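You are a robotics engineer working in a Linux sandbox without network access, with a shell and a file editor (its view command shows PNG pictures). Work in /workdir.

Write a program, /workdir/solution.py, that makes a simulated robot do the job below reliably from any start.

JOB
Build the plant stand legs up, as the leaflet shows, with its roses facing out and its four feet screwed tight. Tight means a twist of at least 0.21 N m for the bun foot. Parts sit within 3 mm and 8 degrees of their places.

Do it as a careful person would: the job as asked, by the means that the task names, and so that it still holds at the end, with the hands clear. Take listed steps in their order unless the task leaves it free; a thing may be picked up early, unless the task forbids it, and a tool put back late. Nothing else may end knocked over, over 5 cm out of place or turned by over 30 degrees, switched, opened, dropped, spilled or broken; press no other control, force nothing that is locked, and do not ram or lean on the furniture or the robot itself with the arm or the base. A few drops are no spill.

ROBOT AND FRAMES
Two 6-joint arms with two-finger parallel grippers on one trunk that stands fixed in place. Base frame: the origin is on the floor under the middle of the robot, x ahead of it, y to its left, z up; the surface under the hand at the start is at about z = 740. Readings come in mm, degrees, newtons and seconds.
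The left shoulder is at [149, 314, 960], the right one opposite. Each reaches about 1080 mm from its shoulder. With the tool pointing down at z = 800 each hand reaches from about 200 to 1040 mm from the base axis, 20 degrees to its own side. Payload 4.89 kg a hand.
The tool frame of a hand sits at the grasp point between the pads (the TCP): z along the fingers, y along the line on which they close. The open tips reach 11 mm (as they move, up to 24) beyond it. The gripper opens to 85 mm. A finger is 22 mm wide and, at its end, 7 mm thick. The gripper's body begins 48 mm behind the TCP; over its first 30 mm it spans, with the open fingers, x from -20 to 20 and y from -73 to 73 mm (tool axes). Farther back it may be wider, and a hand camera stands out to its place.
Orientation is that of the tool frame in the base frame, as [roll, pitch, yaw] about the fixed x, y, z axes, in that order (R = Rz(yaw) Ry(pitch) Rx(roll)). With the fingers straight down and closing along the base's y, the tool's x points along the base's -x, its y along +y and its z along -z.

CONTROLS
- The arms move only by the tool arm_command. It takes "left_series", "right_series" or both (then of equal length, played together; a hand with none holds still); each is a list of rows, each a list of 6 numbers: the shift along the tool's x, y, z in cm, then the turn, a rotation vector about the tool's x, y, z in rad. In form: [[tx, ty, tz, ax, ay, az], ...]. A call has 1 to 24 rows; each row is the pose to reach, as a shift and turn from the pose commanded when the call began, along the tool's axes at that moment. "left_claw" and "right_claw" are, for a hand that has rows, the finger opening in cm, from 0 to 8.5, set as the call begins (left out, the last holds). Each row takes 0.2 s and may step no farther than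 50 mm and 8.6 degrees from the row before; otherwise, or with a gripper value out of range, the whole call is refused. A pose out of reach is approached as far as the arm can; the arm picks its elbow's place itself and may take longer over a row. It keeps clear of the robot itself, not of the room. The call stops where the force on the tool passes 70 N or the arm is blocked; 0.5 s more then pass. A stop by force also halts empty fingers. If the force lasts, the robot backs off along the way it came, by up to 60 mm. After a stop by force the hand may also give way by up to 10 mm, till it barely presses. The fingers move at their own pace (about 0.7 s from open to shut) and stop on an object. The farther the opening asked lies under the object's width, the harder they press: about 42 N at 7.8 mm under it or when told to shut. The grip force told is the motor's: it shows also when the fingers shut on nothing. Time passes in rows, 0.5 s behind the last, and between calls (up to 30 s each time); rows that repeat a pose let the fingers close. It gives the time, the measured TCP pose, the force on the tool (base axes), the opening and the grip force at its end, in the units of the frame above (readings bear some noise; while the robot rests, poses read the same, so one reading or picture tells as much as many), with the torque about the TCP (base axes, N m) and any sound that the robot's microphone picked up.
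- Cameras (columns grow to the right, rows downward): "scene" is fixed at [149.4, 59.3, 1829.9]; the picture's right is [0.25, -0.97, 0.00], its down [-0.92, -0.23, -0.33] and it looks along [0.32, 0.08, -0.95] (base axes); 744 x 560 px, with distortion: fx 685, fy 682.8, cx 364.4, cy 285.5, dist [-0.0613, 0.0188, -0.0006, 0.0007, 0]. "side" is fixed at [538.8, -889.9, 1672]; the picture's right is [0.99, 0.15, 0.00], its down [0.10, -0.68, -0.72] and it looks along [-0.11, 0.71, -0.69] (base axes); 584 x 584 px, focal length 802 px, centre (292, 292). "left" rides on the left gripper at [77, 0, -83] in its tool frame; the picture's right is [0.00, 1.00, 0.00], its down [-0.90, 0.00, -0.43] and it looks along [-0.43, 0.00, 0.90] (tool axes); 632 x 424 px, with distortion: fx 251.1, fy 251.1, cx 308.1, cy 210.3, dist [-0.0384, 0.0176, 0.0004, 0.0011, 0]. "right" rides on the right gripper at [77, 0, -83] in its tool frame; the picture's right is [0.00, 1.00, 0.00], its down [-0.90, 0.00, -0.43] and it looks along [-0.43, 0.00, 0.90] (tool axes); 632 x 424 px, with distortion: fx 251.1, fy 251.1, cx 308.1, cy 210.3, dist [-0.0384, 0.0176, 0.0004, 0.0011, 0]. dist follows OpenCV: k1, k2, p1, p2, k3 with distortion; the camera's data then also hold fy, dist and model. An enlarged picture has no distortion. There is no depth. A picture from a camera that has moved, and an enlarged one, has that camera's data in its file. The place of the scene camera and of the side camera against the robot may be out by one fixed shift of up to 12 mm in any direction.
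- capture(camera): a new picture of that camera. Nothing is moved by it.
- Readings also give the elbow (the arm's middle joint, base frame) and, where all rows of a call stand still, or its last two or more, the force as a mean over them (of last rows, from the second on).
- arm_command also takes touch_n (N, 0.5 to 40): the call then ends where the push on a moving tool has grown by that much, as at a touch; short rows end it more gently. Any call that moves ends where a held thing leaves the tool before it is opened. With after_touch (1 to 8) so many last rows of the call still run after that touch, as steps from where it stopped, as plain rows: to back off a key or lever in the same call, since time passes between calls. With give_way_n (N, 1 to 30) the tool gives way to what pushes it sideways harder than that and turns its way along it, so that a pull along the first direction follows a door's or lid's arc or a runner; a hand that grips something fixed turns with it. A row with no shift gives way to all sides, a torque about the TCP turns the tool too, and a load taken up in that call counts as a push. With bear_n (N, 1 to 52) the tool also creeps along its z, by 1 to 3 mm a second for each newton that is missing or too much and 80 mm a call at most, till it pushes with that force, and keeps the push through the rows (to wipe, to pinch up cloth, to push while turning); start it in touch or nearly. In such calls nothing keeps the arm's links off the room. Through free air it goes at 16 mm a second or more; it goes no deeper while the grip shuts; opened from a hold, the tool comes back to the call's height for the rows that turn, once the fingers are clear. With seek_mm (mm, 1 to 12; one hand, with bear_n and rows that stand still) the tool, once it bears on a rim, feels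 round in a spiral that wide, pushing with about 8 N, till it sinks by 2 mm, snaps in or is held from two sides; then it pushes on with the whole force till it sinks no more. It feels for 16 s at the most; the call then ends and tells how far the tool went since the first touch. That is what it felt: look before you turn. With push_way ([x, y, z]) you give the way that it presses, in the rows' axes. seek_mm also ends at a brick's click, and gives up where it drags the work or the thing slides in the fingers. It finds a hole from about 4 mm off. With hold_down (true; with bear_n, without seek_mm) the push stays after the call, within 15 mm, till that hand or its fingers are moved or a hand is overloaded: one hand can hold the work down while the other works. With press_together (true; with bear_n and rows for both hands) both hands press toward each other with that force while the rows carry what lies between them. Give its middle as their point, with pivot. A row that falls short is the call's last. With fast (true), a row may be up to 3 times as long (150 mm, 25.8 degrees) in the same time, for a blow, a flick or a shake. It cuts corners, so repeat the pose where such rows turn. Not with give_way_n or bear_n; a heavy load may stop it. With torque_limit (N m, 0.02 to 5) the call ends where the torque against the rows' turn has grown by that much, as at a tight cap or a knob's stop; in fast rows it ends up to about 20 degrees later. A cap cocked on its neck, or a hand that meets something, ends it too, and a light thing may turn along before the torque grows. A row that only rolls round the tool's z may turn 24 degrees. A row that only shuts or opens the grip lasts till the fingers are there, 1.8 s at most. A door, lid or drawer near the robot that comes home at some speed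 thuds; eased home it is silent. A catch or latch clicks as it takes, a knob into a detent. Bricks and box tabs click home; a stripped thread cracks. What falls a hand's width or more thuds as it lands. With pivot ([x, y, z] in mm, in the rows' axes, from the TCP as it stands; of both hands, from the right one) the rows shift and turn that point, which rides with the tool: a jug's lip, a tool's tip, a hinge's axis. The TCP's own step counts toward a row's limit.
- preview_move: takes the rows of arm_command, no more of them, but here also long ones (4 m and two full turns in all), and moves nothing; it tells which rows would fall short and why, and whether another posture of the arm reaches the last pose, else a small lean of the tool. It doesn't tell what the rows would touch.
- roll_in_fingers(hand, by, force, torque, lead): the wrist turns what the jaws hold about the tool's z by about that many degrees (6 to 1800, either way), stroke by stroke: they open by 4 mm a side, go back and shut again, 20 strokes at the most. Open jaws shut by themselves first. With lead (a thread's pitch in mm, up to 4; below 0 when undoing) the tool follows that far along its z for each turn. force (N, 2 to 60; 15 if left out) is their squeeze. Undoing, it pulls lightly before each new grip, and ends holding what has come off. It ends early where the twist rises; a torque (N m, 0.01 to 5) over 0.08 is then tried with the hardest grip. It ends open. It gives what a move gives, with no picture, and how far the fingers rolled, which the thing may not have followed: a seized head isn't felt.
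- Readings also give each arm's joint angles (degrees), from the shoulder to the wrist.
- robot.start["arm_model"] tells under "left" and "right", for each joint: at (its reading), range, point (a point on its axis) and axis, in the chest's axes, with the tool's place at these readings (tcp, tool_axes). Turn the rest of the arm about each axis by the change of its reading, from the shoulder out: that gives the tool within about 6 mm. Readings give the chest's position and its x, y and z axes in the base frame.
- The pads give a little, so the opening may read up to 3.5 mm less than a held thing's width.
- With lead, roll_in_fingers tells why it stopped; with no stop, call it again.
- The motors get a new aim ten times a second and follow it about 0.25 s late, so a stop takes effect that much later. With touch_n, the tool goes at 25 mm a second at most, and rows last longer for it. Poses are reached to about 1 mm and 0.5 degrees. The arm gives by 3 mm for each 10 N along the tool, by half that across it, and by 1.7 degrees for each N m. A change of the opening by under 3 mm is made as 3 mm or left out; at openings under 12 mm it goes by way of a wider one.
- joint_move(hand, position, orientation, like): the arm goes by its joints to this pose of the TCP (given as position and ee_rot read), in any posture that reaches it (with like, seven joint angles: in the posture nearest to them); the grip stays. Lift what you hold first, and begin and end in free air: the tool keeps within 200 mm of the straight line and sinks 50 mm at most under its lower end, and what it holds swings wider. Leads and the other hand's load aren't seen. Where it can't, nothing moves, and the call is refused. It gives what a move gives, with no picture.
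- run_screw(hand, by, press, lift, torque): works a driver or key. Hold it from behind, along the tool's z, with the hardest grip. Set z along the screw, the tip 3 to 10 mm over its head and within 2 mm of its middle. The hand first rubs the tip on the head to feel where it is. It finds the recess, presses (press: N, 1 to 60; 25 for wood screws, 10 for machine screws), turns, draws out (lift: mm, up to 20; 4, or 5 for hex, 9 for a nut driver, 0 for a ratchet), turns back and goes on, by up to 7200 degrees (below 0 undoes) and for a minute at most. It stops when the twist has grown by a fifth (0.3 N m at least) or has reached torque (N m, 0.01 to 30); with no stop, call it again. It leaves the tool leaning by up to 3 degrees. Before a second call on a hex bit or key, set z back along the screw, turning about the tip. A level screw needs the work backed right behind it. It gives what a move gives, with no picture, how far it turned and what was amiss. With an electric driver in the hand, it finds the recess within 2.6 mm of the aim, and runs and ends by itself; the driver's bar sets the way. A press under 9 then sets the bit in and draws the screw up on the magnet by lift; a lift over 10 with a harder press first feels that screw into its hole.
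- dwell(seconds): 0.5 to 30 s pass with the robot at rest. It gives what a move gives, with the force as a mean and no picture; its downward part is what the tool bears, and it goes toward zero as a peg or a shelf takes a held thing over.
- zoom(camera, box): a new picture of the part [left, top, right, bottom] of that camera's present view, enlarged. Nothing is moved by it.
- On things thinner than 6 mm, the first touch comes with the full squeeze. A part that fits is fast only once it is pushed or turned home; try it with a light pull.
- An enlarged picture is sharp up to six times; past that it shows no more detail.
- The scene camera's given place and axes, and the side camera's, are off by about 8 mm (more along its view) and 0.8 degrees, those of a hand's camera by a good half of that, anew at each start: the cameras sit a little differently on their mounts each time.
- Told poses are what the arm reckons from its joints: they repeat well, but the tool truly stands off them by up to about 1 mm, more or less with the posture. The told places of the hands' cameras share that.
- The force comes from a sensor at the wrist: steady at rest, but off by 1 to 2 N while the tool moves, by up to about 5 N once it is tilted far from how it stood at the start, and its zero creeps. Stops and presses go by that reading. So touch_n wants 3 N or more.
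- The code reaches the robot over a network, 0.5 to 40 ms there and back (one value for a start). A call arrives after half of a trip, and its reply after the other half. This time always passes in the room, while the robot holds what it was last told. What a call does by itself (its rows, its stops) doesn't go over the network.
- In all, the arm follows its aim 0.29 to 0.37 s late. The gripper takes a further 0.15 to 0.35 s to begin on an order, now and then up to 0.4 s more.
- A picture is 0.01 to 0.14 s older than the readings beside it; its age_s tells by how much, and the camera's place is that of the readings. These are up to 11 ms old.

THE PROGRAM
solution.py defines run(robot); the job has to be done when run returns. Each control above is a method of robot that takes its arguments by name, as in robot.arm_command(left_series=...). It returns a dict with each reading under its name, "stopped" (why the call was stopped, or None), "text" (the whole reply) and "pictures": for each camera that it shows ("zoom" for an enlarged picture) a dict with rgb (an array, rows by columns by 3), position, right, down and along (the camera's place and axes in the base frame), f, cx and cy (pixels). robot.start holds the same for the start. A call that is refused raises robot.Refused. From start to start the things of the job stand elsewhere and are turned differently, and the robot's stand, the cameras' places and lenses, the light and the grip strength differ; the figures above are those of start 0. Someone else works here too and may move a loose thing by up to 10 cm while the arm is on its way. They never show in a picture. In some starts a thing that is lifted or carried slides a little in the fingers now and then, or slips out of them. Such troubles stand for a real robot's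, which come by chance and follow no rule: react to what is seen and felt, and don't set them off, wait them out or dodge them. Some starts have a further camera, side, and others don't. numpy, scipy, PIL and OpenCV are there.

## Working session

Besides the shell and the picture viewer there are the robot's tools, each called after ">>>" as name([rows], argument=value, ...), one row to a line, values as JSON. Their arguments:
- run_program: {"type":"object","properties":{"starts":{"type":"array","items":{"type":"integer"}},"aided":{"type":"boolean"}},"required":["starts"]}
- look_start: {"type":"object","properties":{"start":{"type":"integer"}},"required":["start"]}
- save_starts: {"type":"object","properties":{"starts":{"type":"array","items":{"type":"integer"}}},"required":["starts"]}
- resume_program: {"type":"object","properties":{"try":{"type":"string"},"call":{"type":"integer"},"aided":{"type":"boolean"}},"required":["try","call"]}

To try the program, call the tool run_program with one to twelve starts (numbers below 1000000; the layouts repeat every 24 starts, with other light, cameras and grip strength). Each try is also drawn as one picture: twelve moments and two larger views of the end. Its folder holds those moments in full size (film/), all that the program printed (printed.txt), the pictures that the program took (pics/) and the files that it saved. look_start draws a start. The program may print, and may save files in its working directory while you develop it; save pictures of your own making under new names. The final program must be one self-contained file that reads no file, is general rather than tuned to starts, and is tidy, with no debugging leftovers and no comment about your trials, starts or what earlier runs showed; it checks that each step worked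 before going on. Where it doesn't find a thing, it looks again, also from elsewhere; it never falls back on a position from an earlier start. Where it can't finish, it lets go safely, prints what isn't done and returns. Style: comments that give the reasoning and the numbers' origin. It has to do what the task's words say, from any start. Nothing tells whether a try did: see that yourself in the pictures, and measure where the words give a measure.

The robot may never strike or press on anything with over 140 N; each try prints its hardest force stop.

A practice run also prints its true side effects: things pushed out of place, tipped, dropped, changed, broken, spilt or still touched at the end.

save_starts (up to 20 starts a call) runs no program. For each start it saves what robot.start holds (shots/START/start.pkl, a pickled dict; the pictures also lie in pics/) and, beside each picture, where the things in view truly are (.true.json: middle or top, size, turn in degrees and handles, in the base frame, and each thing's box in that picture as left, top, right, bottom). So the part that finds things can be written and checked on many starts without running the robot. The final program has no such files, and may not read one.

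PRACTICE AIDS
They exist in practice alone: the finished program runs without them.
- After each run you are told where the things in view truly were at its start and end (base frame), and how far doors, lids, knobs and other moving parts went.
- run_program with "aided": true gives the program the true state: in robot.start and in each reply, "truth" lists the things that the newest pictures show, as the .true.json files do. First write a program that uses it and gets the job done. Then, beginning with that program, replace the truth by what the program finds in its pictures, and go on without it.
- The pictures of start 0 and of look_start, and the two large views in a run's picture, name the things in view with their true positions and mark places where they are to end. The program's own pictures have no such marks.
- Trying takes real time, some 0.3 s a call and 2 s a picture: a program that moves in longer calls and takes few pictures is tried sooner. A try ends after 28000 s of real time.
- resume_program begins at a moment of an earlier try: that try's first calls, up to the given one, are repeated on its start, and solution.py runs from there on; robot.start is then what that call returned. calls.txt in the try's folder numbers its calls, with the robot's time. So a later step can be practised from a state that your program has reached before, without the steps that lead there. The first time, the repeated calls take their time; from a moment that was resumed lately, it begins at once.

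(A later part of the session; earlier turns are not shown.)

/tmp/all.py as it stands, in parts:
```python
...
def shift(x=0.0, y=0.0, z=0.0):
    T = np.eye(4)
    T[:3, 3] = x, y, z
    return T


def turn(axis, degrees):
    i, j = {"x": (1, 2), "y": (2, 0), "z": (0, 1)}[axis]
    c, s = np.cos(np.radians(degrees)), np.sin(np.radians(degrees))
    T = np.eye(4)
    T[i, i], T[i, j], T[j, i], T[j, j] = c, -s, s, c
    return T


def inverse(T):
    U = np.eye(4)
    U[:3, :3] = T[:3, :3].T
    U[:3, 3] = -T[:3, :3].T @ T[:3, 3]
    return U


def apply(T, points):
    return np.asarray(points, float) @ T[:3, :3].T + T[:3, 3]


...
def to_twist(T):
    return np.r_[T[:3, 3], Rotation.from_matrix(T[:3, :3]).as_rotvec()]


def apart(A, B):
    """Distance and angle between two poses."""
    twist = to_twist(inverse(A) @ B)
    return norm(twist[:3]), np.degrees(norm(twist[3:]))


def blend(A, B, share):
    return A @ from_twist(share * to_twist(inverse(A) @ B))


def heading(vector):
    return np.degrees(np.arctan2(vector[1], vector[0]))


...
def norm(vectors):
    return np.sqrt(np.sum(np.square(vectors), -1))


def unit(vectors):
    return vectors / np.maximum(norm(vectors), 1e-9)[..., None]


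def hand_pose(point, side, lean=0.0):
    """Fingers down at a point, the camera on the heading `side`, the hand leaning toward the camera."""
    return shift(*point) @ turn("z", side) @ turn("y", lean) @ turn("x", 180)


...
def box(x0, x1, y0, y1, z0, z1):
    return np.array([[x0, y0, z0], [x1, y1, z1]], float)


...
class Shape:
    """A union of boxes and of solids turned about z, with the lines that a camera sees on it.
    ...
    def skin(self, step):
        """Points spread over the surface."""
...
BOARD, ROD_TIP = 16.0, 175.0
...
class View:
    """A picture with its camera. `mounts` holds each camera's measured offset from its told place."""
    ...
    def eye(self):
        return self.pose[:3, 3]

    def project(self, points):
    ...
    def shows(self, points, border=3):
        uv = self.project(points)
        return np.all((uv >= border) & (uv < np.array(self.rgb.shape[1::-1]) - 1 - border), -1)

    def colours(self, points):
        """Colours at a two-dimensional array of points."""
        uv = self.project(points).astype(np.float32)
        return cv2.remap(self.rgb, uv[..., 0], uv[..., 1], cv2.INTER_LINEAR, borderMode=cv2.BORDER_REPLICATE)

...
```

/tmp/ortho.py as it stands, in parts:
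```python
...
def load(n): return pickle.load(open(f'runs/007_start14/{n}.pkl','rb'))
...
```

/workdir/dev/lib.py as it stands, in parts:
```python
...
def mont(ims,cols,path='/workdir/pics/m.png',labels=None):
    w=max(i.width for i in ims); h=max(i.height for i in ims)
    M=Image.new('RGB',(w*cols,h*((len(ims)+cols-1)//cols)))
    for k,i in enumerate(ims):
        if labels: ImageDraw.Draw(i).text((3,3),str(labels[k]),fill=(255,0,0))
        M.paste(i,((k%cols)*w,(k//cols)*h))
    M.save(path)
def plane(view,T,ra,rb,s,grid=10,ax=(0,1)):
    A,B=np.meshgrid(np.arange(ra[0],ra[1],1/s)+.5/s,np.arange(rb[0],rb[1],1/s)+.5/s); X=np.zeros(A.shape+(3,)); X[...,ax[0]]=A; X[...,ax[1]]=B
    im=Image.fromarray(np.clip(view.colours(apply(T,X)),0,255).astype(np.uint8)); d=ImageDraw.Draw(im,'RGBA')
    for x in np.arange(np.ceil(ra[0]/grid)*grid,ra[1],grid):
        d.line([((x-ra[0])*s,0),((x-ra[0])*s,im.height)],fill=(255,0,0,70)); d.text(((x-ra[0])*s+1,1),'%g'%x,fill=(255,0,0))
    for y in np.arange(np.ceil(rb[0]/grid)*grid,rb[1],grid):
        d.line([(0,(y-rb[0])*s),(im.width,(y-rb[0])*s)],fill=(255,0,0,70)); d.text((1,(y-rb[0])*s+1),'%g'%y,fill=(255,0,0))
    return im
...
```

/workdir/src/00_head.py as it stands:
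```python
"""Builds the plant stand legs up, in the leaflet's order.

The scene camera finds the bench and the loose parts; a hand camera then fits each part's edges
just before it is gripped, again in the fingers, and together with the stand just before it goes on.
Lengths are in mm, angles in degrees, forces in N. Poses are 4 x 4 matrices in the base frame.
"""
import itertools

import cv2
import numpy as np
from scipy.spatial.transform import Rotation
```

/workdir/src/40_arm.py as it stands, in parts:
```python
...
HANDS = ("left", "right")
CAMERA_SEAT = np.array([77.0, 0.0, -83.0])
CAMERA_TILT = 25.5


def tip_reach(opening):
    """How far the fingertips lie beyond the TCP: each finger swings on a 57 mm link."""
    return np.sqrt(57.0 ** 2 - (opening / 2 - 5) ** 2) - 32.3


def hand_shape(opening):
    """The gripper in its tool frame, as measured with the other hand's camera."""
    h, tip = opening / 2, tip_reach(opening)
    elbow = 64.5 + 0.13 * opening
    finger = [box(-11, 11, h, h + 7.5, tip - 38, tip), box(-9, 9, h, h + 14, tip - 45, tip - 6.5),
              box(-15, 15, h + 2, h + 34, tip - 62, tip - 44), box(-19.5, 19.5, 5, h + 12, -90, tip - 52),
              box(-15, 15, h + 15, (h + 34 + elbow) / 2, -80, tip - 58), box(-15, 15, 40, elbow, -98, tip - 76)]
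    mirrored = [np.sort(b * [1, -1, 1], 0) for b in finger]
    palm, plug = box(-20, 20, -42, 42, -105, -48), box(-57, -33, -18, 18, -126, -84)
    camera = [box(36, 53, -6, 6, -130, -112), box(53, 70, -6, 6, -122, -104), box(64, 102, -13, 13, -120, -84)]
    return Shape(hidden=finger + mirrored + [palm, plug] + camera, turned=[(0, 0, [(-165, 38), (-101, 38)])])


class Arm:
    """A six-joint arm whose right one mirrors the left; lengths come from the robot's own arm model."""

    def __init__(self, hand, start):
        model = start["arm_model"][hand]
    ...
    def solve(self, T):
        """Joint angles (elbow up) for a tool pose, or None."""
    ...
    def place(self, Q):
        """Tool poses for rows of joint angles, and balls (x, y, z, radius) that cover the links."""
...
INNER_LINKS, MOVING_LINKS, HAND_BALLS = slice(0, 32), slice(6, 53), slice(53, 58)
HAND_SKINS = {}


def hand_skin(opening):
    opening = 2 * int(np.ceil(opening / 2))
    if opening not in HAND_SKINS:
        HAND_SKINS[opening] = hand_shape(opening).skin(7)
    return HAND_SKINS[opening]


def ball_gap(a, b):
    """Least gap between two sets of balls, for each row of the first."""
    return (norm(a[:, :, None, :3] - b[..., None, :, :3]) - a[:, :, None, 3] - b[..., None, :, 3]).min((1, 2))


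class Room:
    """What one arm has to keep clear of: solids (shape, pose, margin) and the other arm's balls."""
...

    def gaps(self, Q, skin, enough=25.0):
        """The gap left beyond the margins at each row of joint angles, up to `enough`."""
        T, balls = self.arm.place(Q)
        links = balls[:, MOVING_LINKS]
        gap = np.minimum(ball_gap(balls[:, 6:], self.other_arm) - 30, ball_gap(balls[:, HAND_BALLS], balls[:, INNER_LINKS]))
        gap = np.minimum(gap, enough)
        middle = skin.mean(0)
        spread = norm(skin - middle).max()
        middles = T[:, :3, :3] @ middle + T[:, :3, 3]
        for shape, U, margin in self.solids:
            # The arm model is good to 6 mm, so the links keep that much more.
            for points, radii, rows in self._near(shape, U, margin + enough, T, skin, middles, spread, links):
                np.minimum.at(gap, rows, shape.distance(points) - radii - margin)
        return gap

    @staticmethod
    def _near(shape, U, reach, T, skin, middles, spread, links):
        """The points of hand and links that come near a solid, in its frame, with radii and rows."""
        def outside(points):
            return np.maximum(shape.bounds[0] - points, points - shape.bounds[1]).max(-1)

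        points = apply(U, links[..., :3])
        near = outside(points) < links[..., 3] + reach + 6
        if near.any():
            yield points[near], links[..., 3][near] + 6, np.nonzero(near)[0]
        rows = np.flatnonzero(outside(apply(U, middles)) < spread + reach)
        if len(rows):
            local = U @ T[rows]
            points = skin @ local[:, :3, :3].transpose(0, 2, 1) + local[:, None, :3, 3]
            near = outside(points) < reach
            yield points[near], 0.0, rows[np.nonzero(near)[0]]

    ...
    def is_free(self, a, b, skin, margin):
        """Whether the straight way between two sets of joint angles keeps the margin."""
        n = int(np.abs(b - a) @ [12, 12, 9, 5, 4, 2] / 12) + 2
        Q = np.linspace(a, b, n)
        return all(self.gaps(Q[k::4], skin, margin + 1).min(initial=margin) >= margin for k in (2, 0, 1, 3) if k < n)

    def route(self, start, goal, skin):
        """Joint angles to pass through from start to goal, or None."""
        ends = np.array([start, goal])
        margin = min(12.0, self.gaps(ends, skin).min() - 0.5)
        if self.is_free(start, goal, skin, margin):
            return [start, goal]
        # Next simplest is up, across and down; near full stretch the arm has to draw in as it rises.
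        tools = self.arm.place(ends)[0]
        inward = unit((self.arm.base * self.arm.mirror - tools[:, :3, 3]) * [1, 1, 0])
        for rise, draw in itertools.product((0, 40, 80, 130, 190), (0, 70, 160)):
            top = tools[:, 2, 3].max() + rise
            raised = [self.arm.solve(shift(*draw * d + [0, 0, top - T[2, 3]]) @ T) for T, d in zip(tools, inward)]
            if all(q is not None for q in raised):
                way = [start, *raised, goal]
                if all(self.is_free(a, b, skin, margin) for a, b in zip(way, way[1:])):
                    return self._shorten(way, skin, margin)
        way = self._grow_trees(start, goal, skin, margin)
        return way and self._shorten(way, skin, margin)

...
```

View /workdir/pics/m.png

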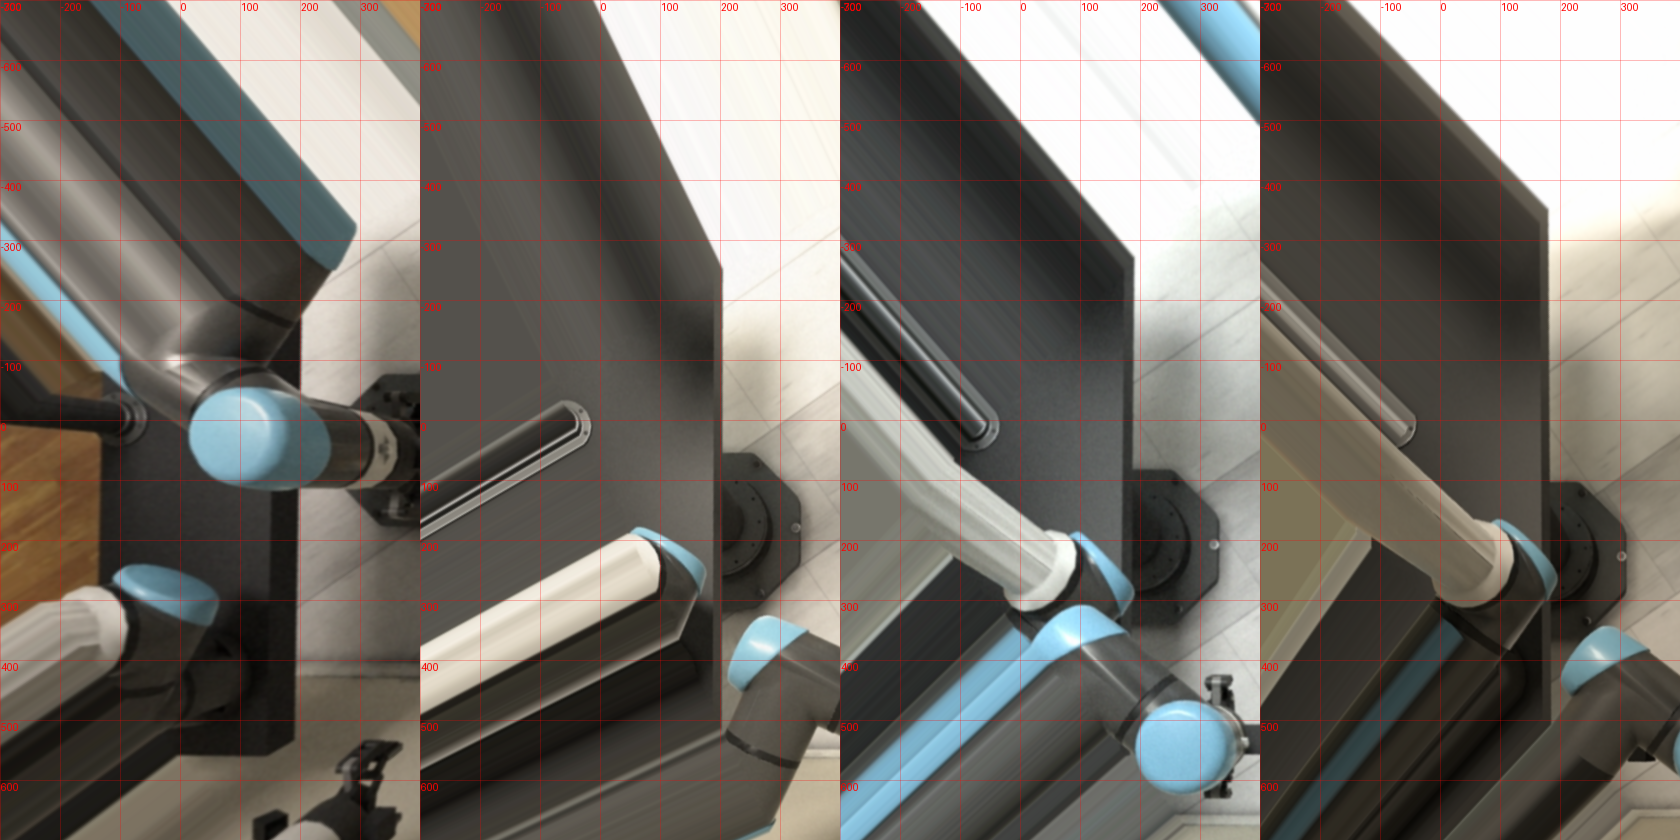

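```bash
cd /workdir && cat > src/50_rig.py <<'E'


# ---------------------------------------------------------------- commanding the robot

class Trouble(Exception):
    """A step did not go as planned."""


class Rig:
    """The robot's controls, with the last readings and each hand's commanded pose."""

    def __init__(self, robot):
        self.robot, self.reading = robot, dict(robot.start)
        self.arms = {hand: Arm(hand, robot.start) for hand in HANDS}
        self.aim = {hand: self.pose(hand) for hand in HANDS}
        self.mounts = {camera: np.eye(4) for camera in HANDS + ("scene",)}
        self.lenses = {camera: View(camera, robot.start["pictures"][camera], self.mounts) for camera in self.mounts}
        # Where each hand's camera is told to sit in the tool frame.
        self.seats = {hand: inverse(self.aim[hand]) @ self.lenses[hand].told for hand in HANDS}

    def pose(self, hand):
        T = shift(*self.reading[hand + "_position"])
        T[:3, :3] = Rotation.from_euler("xyz", self.reading[hand + "_ee_rot"], degrees=True).as_matrix()
        return T

    def joints(self, hand):
        # The third of the seven angles belongs to a joint that this arm doesn't have.
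        return np.delete(self.reading[hand + "_joint angles"], 2)

    def opening(self, hand):
        return self.reading[hand + "_opening"]

    def force(self, hand):
        return np.array(self.reading[hand + "_ft_force"])

    def balls(self, hand):
        return self.arms[hand].place(self.joints(hand))[1][0]

    def call(self, control, **arguments):
        reply = getattr(self.robot, control)(**arguments)
        self.reading.update(reply)
        return reply

    def play(self, hand, poses, opening=None, **options):
        """Pass through tool poses; gives the reason for a stop, or None."""
        # A call takes 24 rows; 21 rows of 8 degrees keep its rotation vectors under half a turn.
        for first in range(0, len(poses), 21):
            rows = poses[first:first + 21]
            arguments = {hand + "_series": [(to_twist(inverse(self.aim[hand]) @ T) / [10, 10, 10, 1, 1, 1]).tolist() for T in rows]}
            if opening is not None:
                arguments[hand + "_claw"] = float(opening) / 10
            stopped = self.call("arm_command", **arguments, **options)["stopped"]
            # The arm follows its aim to about 1 mm; after a stop or a larger miss, go on from where it is.
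            miss, twist = apart(rows[-1], self.pose(hand))
            self.aim[hand] = self.pose(hand) if stopped or miss > 2.5 or twist > 1.5 else rows[-1]
            if stopped:
                return stopped
            if miss > 8 or twist > 5:
                return "fell short"
        return None

    def glide(self, hand, goal, stride=25.0, **options):
        """Move the tool in a straight line; gives the reason for a stop, or None."""
        start = self.aim[hand]
        distance, angle = apart(start, goal)
        n = int(max(distance / stride, angle / 7.5)) + 1
        return self.play(hand, [blend(start, goal, (k + 1) / n) for k in range(n)], **options)

    def grip(self, hand, opening):
        """Open or shut the fingers and wait for them; gives the opening reached."""
        self.play(hand, [self.aim[hand]], opening)
        for _ in range(4):
            before = self.opening(hand)
            self.play(hand, [self.aim[hand]])
            if abs(self.opening(hand) - before) < 0.5:
                break
        return self.opening(hand)

    def follow(self, hand, way, goal, opening=None):
        """Go through a list of joint angles and end at the pose that the last of them stands for."""
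        Q = np.vstack([np.linspace(a, b, int(np.abs(b - a).max() * 2) + 2) for a, b in zip(way, way[1:])])
        poses = self.arms[hand].place(Q)[0]
        # Rows of at most 38 mm and 7.5 degrees, and a short first and last one for a soft start and stop.
        steps = np.array([apart(A, B) for A, B in zip(poses, poses[1:])])
        progress = np.r_[0, np.cumsum(np.maximum((steps / [34, 6.5]).max(1), np.abs(np.diff(Q, axis=0)).max(1) / 8))]
        n = int(progress[-1]) + 1
        marks = (np.arange(n) + 0.5) / n * progress[-1]
        rows = [poses[k] for k in np.searchsorted(progress, marks)]
        stopped = self.play(hand, rows + [goal], opening)
        if stopped:
            raise Trouble(f"the {hand} arm stopped on its way: {stopped}")

    def lens(self, camera, tool=None):
        """The camera's whole view, without a new picture; a hand's camera as it is with the tool there."""
        view = self.lenses[camera]
        if camera in HANDS:
            view.told = (self.pose(camera) if tool is None else tool) @ self.seats[camera]
        return view

    def look(self, camera, points=None):
        """A new picture: the whole view, or enlarged so that it just holds these points."""
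        if points is None:
            picture = self.robot.capture(camera=camera)["pictures"][camera]
        else:
            lens = self.lens(camera)
            size = np.array(lens.rgb.shape[1::-1], float)
            uv = np.clip(lens.project(points), 0, size)
            # Pictures gain no detail beyond six times.
            half = size / 2 * np.clip((np.ptp(uv, axis=0) / size).max(), 1 / 6, 1)
            middle = np.clip((uv.min(0) + uv.max(0)) / 2, half, size - half)
            picture = self._zoom(camera, middle - half, middle + half)
        view = View(camera, picture, self.mounts)
        if camera in HANDS:
            view.tool = view.told @ inverse(self.seats[camera])
            view.screens.append((hand_shape(self.opening(camera)), view.tool, 2.0))
        return view

    def _zoom(self, camera, low, high):
        return self.robot.zoom(camera=camera, box=np.r_[low, high].tolist())["pictures"]["zoom"]

    def mosaic(self, points, zoom=2.6):
        """One large scene picture, pieced together from enlarged ones that cover these points."""
        lens = self.lens("scene")
        size = np.array(lens.rgb.shape[1::-1], float)
        uv = lens.project(points[lens.shows(points, 0)])
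        low, high = np.maximum(uv.min(0) - 10, 0), np.minimum(uv.max(0) + 10, size)
        tile = size / zoom
        counts = np.ceil((high - low) / (tile - 8)).astype(int)
        canvas = None
        for corner in itertools.product(*(np.linspace(a, b, n) for a, b, n in zip(low, high - tile, counts))):
            corner = np.clip(corner, 0, size - tile)
            if not np.any(np.all((uv > corner) & (uv < corner + tile), 1)):
                continue
            piece = self._zoom("scene", corner, corner + tile)
            if canvas is None:
                # Enlarged pictures share the camera's axes, so they differ only by scale and shift.
                centre = (lens.centre - low + 12) * zoom
                canvas = dict(piece, f=lens.focal[0] * zoom, cx=centre[0], cy=centre[1])
                canvas["rgb"] = np.zeros(np.r_[((high - low + 24) * zoom).astype(int)[::-1], 3], np.uint8)
            scale = canvas["f"] / piece["f"]
            offset = centre - 0.5 - scale * (np.array([piece["cx"], piece["cy"]]) - 0.5)
            cv2.warpAffine(np.ascontiguousarray(piece["rgb"]), np.c_[scale * np.eye(2), offset], canvas["rgb"].shape[1::-1],
                           canvas["rgb"], cv2.INTER_LINEAR, cv2.BORDER_TRANSPARENT)
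        return View("scene", canvas, self.mounts)
E
python3 - <<'E'
import re
p='/workdir/src/40_arm.py'; s=open(p).read()
s=s.replace('''def hand_shape(opening):
    """The gripper in its tool frame, as measured with the other hand's camera."""
    h, tip = opening / 2, tip_reach(opening)''','''def hand_shape(opening):
    return _hand_shape(round(opening))


def hand_skin(opening):
    return _hand_skin(round(opening))


@functools.cache
def _hand_skin(opening):
    return hand_shape(opening).skin(6)


@functools.cache
def _hand_shape(opening):
    """The gripper in its tool frame, as measured with the other hand's camera."""
    h, tip = opening / 2, tip_reach(opening)''')
s=s.replace('''HAND_SKINS = {}


def hand_skin(opening):
    opening = 2 * int(np.ceil(opening / 2))
    if opening not in HAND_SKINS:
        HAND_SKINS[opening] = hand_shape(opening).skin(7)
    return HAND_SKINS[opening]
''','')
s=s.replace('''CAMERA_SEAT = np.array([77.0, 0.0, -83.0])
CAMERA_TILT = 25.5
''','''# The beam that carries the arms, and the mast behind it.
TRUNK = Shape(hidden=[box(-140, 165, -555, 555, 700, 800), box(-100, -40, -30, 30, 800, 2000)])
''')
open(p,'w').write(s)
p='/workdir/src/00_head.py'; s=open(p).read()
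s=s.replace('import itertools','import functools\nimport itertools'); open(p,'w').write(s)
E
cat > src/60_bench.py <<'E'


# ---------------------------------------------------------------- the bench
# Its frame lies at the top's front left corner, x toward the back wall; the top stretches along -y.

TABLE_HEIGHT, BENCH_DEPTH = 740.0, 600.0
KIT_WIDTH = 1000.0      # the stretch of the bench, from its left end, on which parts are looked for
BACK_ROW = 375.0        # leaflets stand behind this line
BENCH = Shape(boxes=[box(0, BENCH_DEPTH, -1600, 0, -30, 0)], step=12, bevel=1.0)
WALLS = Shape(hidden=[box(BENCH_DEPTH, 900, -2500, 300, -800, 1500), box(-1500, 900, 0, 300, -800, 1500)])
# Until the things on the bench are known, all of it counts as filled to the rods' or a leaflet's height.
UNKNOWN = Shape(hidden=[box(0, BENCH_DEPTH, -1600, 0, 0, ROD_TIP), box(BACK_ROW, BENCH_DEPTH, -1600, 0, 0, 265)])


def grid(xs, ys, z=0.0):
    return np.stack(np.broadcast_arrays(xs[:, None], ys[None, :], z), -1)


def kit_area(bench, step=25.0, z=0.0):
    return apply(bench, grid(np.arange(0, BENCH_DEPTH + 1, step), np.arange(-KIT_WIDTH, 1, step), z).reshape(-1, 3))


def find_bench(view):
    """The dark top lies between a brighter floor and brighter walls: sum the steps along its three edges."""
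    def search(angles, step):
        best = []
        xs, ys = np.arange(-100, 1500, step), np.arange(-900, 1300, step)
        depth, length = int(round(BENCH_DEPTH / step)), int(900 / step)
        for angle in angles:
            frame = shift(z=TABLE_HEIGHT) @ turn("z", angle)
            points = apply(frame, grid(xs, ys))
            shade = np.log(view.colours(points).mean(-1) + 10)
            along_x, along_y = (np.clip(g / 0.06, -1, 1) * view.shows(points) for g in np.gradient(shade))
            end, long_edge = np.cumsum(along_y, 0), np.cumsum(along_x, 1)
            long_edge = long_edge[:, length:] - long_edge[:, :-length]
            # The back edge is partly behind the leaflet, so it counts half.
            merit = (end[depth:] - end[:-depth])[:, length:] + long_edge[depth:] / 2 - long_edge[:-depth]
            i, j = np.unravel_index(merit.argmax(), merit.shape)
            best.append((merit[i, j], frame @ shift(xs[i], ys[j + length])))
        return max(best, key=lambda b: b[0])[1]

    rough = heading(search(np.arange(-70, 71, 2.0), 8.0)[:3, 0])
    return search(rough + np.arange(-1.5, 1.6, 0.25), 3.0)


def shadowed(eye, points, balls):
    """Share of the points that each set of balls hides from the eye."""
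    rays = unit(points - eye)
    offset = balls[..., :3] - eye
    along = offset @ rays.T
    return np.any(np.sum(offset ** 2, -1)[..., None] - along ** 2 < balls[..., 3:] ** 2, -2).mean(-1)


def rest_poses(arm, other, bench, eye):
    """Tool poses and joint angles for an idle arm, best first: out of the scene camera's and the other arm's way."""
    base = arm.base * arm.mirror
    poses = []
    for bearing, radius, z in itertools.product(range(-150, 151, 15), (270, 350, 450, 560), (1000, 1080, 1180)):
        poses.append(hand_pose(apply(shift(*base[:2]) @ turn("z", bearing), [radius, 0, z]), bearing + 180))
    found = [(T, q) for T in poses for q in [arm.solve(T)] if q is not None]
    Q = np.array([q for _, q in found])
    balls = arm.place(Q)[1]
    hidden = shadowed(eye, np.vstack([kit_area(bench, 50), kit_area(bench, 100, 100)]), balls)
    # The other arm works along lines from its shoulder to points high over the bench.
    over = kit_area(bench, 200, 330)
    shoulder = other.base * other.mirror + [0, 0, 150]
    over = over[norm(over - shoulder) < 900]
    lanes = np.vstack([shoulder + share * (over - shoulder) for share in (0.4, 0.7, 1.0)] + [shoulder[None]])
    crowding = np.maximum(250 - ball_gap(balls[:, 6:], np.c_[lanes, np.zeros(len(lanes))]), 0)
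    toward = norm(np.array([T[:2, 3] for T, _ in found]) - apply(bench, [200, -450, 0])[:2])
    return [found[k] for k in np.argsort(3000 * hidden + 0.6 * crowding + 0.1 * toward)]
E
cat > /tmp/t1.py <<'E'
import sys; sys.path.insert(0,'/workdir/dev')
from lib import *
class Fake:
    def __init__(s,st): s.start=st
ims=[]
for s in range(24):
    st=pickle.load(open(f'/workdir/shots/{s}/start.pkl','rb')); rig=Rig(Fake(st)); t=time.time()
    bench=find_bench(rig.lenses['scene']); out=[s,bench[:2,3].round(),round(heading(bench[:3,0]),1)]
    solids=[(BENCH,bench,10),(WALLS,bench,25),(UNKNOWN,bench,15),(TRUNK,np.eye(4),15)]
    balls={h:rig.balls(h) for h in HANDS}
    for h in ('right','left'):
        o=HANDS[h=='left']; room=Room(rig.arms[h],solids,balls[o]); skin=hand_skin(85)
        g0=room.gaps(rig.joints(h)[None],skin)[0]
        for k,(T,q) in enumerate(rest_poses(rig.arms[h],rig.arms[o],bench,rig.lenses['scene'].eye)):
            if room.gaps(q[None],skin)[0]>=15:
                way=room.route(rig.joints(h),q,skin)
                if way: break
        balls[h]=rig.arms[h].place(q)[1][0]
        out+=[h,'g0 %.0f'%g0,k,T[:3,3].round(),len(way),'hid %.3f'%shadowed(rig.lenses['scene'].eye,kit_area(bench),balls[h][None])[0]]
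    print(*out,'%.1fs'%(time.time()-t))
E
python3 /tmp/t1.py
```

```text
0 [180. 629.] -2.5 right g0 25 0 [-115. -117. 1180.] 3 hid 0.000 left g0 -29 18 [-258.  102. 1000.] 3 hid 0.000 8.4s
1 [877.  51.] -44.5 right g0 25 0 [ -10. -159. 1000.] 2 hid 0.000 left g0 25 1 [ 378.  102. 1080.] 2 hid 0.000 3.2s
2 [833.   4.] -45.5 right g0 25 0 [ 235. -723. 1180.] 2 hid 0.000 left g0 0 0 [ 285.   30. 1180.] 2 hid 0.000 2.8s
3 [855. -37.] -44.2 right g0 25 0 [ 398. -329. 1000.] 2 hid 0.000 left g0 25 1 [ 285.   30. 1180.] 2 hid 0.000 2.7s
4 [521. 664.] -0.2 right g0 25 0 [  60. -150. 1080.] 2 hid 0.000 left g0 25 0 [ 321.  490. 1180.] 2 hid 0.000 3.0s
5 [452. 659.] -0.5 right g0 25 3 [ -10. -159. 1000.] 2 hid 0.000 left g0 2 11 [ 321.  490. 1180.] 3 hid 0.000 3.5s
6 [508. 757.] 0.5 right g0 25 0 [  60.  -70. 1180.] 2 hid 0.000 left g0 7 0 [ 330.  420. 1080.] 2 hid 0.000 3.0s
7 [845.  78.] -44.5 right g0 25 0 [ -10. -159. 1180.] 2 hid 0.000 left g0 25 0 [ 285.   30. 1180.] 2 hid 0.000 2.9s
8 [506. 591.] 0.0 right g0 25 0 [  60.  -70. 1180.] 2 hid 0.000 left g0 25 33 [ 321.  350. 1180.] 2 hid 0.000 2.9s
9 [842.  13.] -45.8 right g0 25 0 [ -10. -159. 1080.] 2 hid 0.000 left g0 25 0 [ 378.  102. 1080.] 2 hid 0.000 3.0s
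10 [876. 105.] -45.2 right g0 25 0 [ 450. -645. 1180.] 2 hid 0.000 left g0 25 0 [ 378.  102. 1180.] 2 hid 0.000 2.7s
11 [500. 669.] 0.0 right g0 25 0 [  60. -150. 1180.] 2 hid 0.000 left g0 25 0 [ 321.  490. 1180.] 2 hid 0.000 2.9s
12 [499. 815.] 0.2 right g0 25 0 [  60.  -70. 1180.] 2 hid 0.000 left g0 25 0 [ 398.  511. 1080.] 2 hid 0.000 2.9s
13 [844.   5.] -45.0 right g0 25 0 [ 378. -738. 1180.] 2 hid 0.000 left g0 8 0 [ 285.   30. 1180.] 2 hid 0.000 2.8s
14 [494. 735.] 0.0 right g0 25 0 [  60. -150. 1080.] 2 hid 0.000 left g0 25 3 [ 363.  595. 1180.] 2 hid 0.000 3.0s
15 [497. 610.] -0.2 right g0 25 0 [  60.  -70. 1180.] 2 hid 0.000 left g0 24 9 [ 330.  420. 1180.] 2 hid 0.000 3.0s
16 [476. 701.] 0.2 right g0 25 0 [  60. -150. 1180.] 2 hid 0.000 left g0 25 13 [ 294.  555. 1180.] 2 hid 0.000 3.0s
17 [470. 584.] 0.2 right g0 25 0 [  60. -150. 1080.] 2 hid 0.000 left g0 -26 53 [ 321.  350. 1180.] 2 hid 0.000 3.1s
18 [446. 593.] 0.2 right g0 25 0 [  60. -150. 1180.] 2 hid 0.000 left g0 7 73 [ 321.  350. 1180.] 2 hid 0.000 3.3s
19 [506. 615.] 0.0 right g0 25 0 [ 130. -159. 1180.] 2 hid 0.000 left g0 25 3 [ 330.  420. 1180.] 2 hid 0.000 3.0s
20 [449. 706.] 0.5 right g0 25 0 [  60. -150. 1180.] 2 hid 0.000 left g0 -16 14 [ 294.  555. 1180.] 3 hid 0.000 3.3s
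21 [249. 626.] 0.5 right g0 25 0 [-115. -117. 1180.] 3 hid 0.000 left g0 -4 30 [-425.  140. 1080.] 6 hid 0.000 11.1s
22 [510. 758.] -0.5 right g0 25 0 [  60.  -70. 1180.] 2 hid 0.000 left g0 25 0 [ 363.  595. 1180.] 2 hid 0.000 2.9s
23 [412. 789.] -1.2 right g0 25 4 [ -10. -159. 1000.] 2 hid 0.000 left g0 25 0 [ -10.  159. 1180.] 2 hid 0.000 3.0s
```

```bash
cd /workdir && python3 - <<'E'
import sys; sys.path.insert(0,'dev')
from lib import *
M={c:np.eye(4) for c in('scene','left','right','side')}
ims=[]
for s in (6,7,16,13):
    st=pickle.load(open(f'shots/{s}/start.pkl','rb'))
    v=View('scene',st['pictures']['scene'],M); b=find_bench(v)
    ims.append(plane(v,b@shift(z=-740),(-500,300),(-200,200),1,50))
    ims.append(plane(v,b,(-100,700),(-200,200),1,50))
mont(ims,2)
E
```

```text
(no output)
```

View /workdir/pics/m.png

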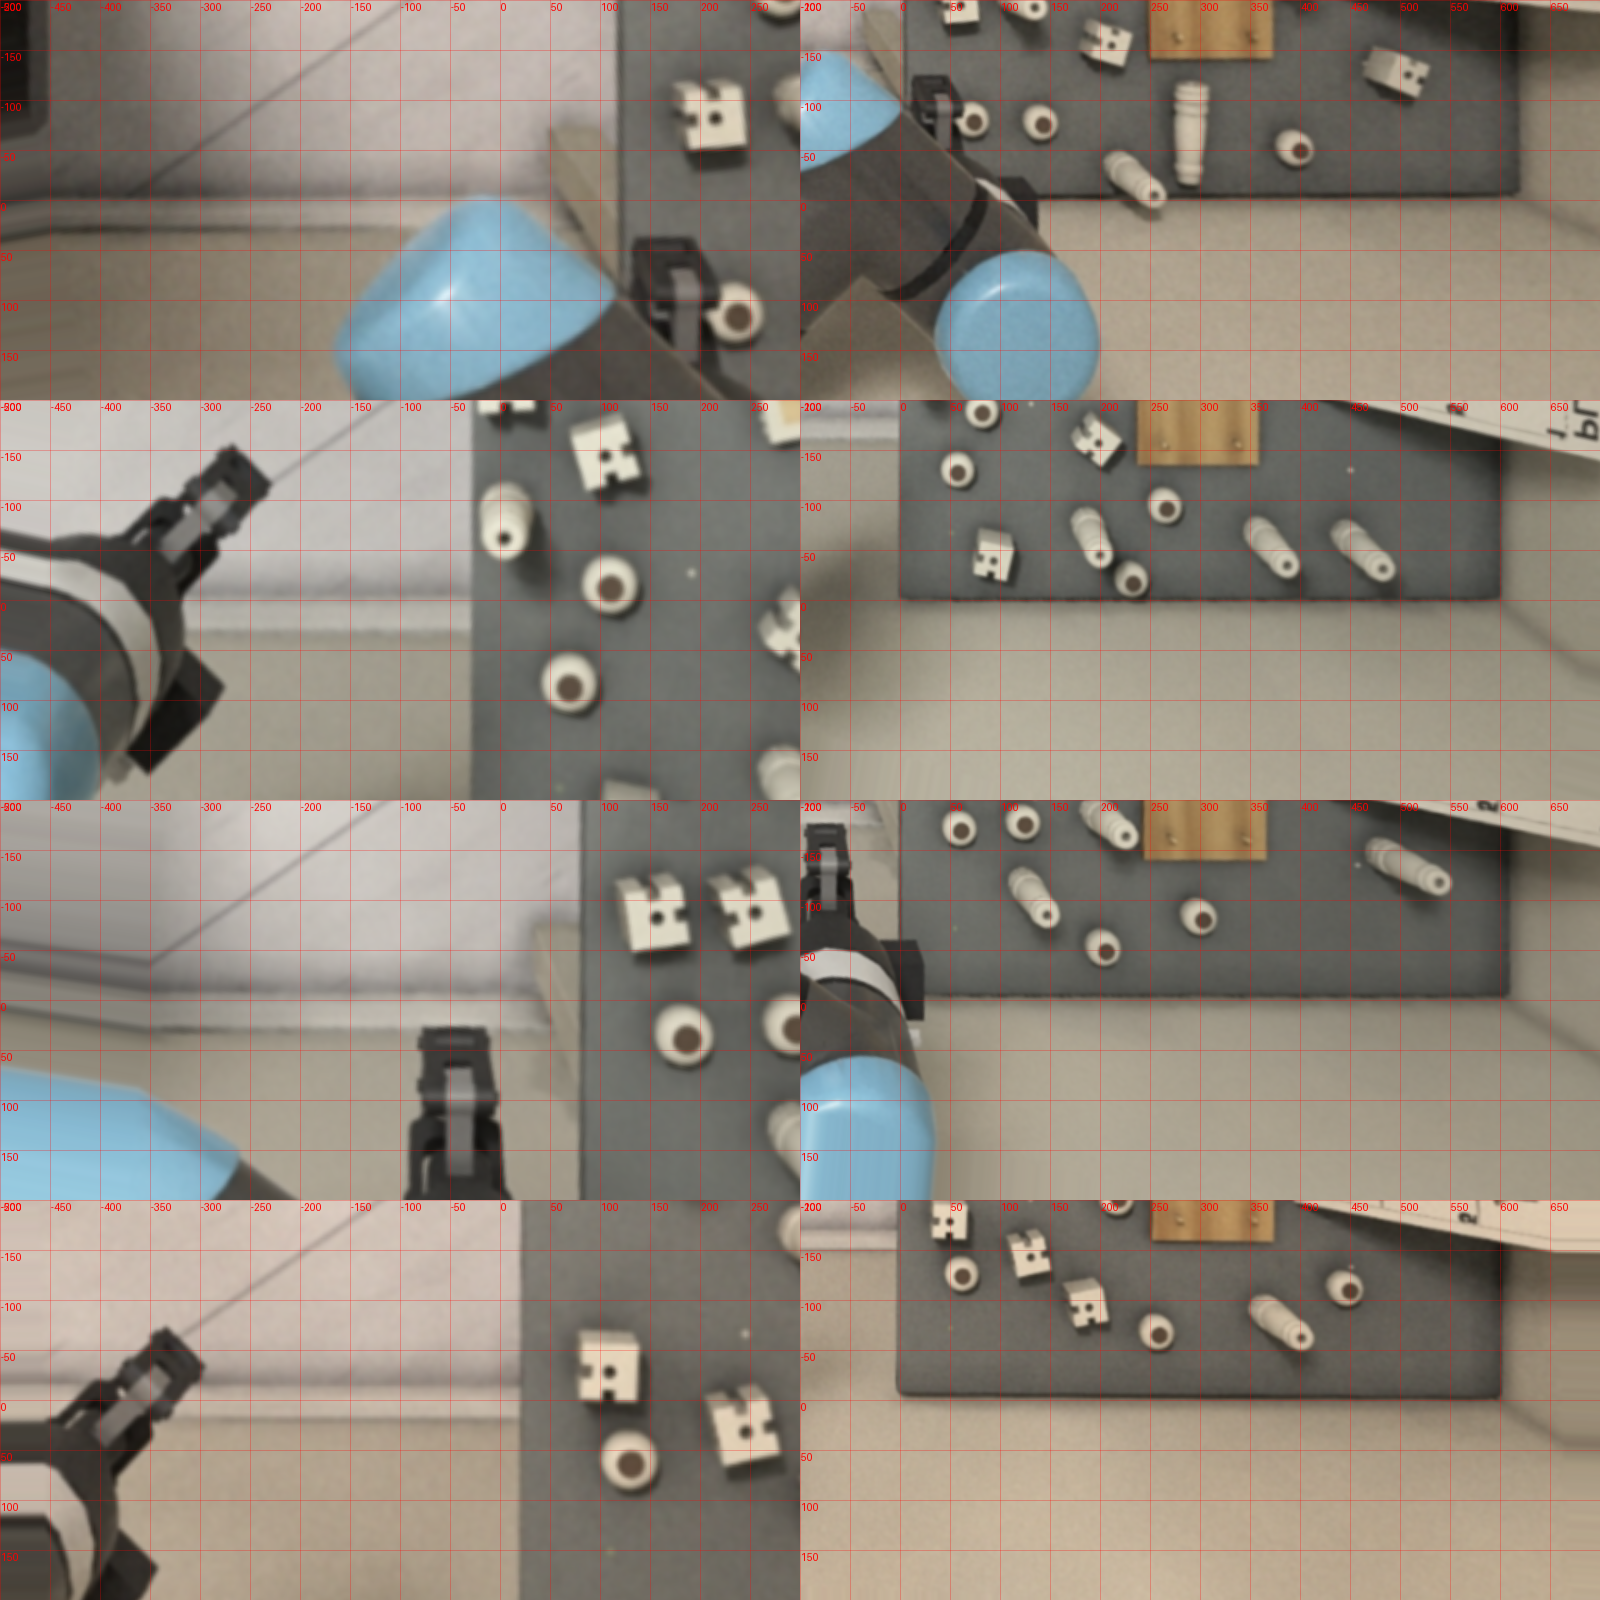

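```bash
cd /workdir && python3 - <<'E'
p='/workdir/src/40_arm.py'; s=open(p).read()
a=s.index('    def gaps(self'); b=s.index('    @staticmethod\n    def _near')
s=s[:a]+'''    def gaps(self, Q, skin, enough=25.0):
        """The gap left beyond each obstacle's margin, up to `enough`, for each row of joint angles."""
        T, balls = self.arm.place(Q)
        links = balls[:, MOVING_LINKS]
        gaps = np.full((len(self.solids) + 2, len(T)), enough)
        gaps[-1] = ball_gap(balls[:, 6:], self.other_arm) - 30
        gaps[-2] = ball_gap(balls[:, HAND_BALLS], balls[:, INNER_LINKS])
        middle = skin.mean(0)
        spread = norm(skin - middle).max()
        middles = T[:, :3, :3] @ middle + T[:, :3, 3]
        for gap, (shape, U, margin) in zip(gaps, self.solids):
            for points, radii, rows in self._near(shape, U, margin + enough, T, skin, middles, spread, links):
                np.minimum.at(gap, rows, shape.distance(points) - radii - margin)
        return np.minimum(gaps.T, enough)

'''+s[b:]
s=s.replace('''        points = apply(U, links[..., :3])
        near''','''        # The arm model is good to 6 mm, so the links count as that much thicker.
        points = apply(U, links[..., :3])
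        near''')
s=s.replace('''        return all(self.gaps(Q[k::4], skin, margin + 1).min(initial=margin) >= margin for k in (2, 0, 1, 3) if k < n)''',
'''        return all(np.all(self.gaps(Q[k::4], skin, 13.0) >= margin) for k in (2, 0, 1, 3) if k < n)''')
s=s.replace('''        margin = min(12.0, self.gaps(ends, skin).min() - 0.5)''','''        # Keep 12 mm in hand; where an end of the way is nearer to an obstacle, come no nearer than that.
        margin = np.minimum(12.0, self.gaps(ends, skin).min(0) - 0.5)''')
open(p,'w').write(s)
E
cat > dev/build.py <<'E'
import sys,glob,os
files=sorted(glob.glob('/workdir/src/*.py'))
s=''.join(open(f).read() for f in files)
for t in sys.argv[1:]: s+='\n\n'+open(t).read()
open('/workdir/solution.py','w').write(s); compile(s,'solution.py','exec'); print(len(s.splitlines()),'lines')
E
cat > dev/probe_mosaic.py <<'E'
import pickle,time
def run(robot):
    rig=Rig(robot); t=time.time()
    bench=find_bench(rig.lenses['scene'])
    solids=[(BENCH,bench,10),(WALLS,bench,20),(UNKNOWN,bench,15),(TRUNK,np.eye(4),15)]
    for h in ('right','left'):
        o=HANDS[h=='left']; room=Room(rig.arms[h],solids,rig.balls(o)); skin=hand_skin(85)
        for k,(T,q) in enumerate(rest_poses(rig.arms[h],rig.arms[o],bench,rig.lenses['scene'].eye)):
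            if room.gaps(q[None],skin).min()>=15:
                way=room.route(rig.joints(h),q,skin)
                if way: break
        try: rig.follow(h,way,T)
        except Trouble as e: print('TROUBLE',e,rig.reading['text'])
        print(h,T[:3,3].round(),np.round(apart(T,rig.pose(h)),1),(rig.joints(h)-q).round(1),round(time.time()-t,1))
    p=robot.capture(camera='scene')['pictures']['scene']
    bench=find_bench(View('scene',p,rig.mounts))
    keep={}
    orig=View.__init__
    def init(s,c,pic,*a,**k): keep['p']=pic; orig(s,c,pic,*a,**k)
    View.__init__=init
    v=rig.mosaic(np.vstack([kit_area(bench),kit_area(bench,z=100)]))
    pickle.dump(dict(scene=p,mosaic=keep['p'],bench=bench,reading={k:v for k,v in rig.reading.items() if k!='pictures'}),open('mosaic.pkl','wb'))
    print(v.rgb.shape,round(time.time()-t,1))
E
python3 dev/build.py dev/probe_mosaic.py
```

```text
958 lines
```

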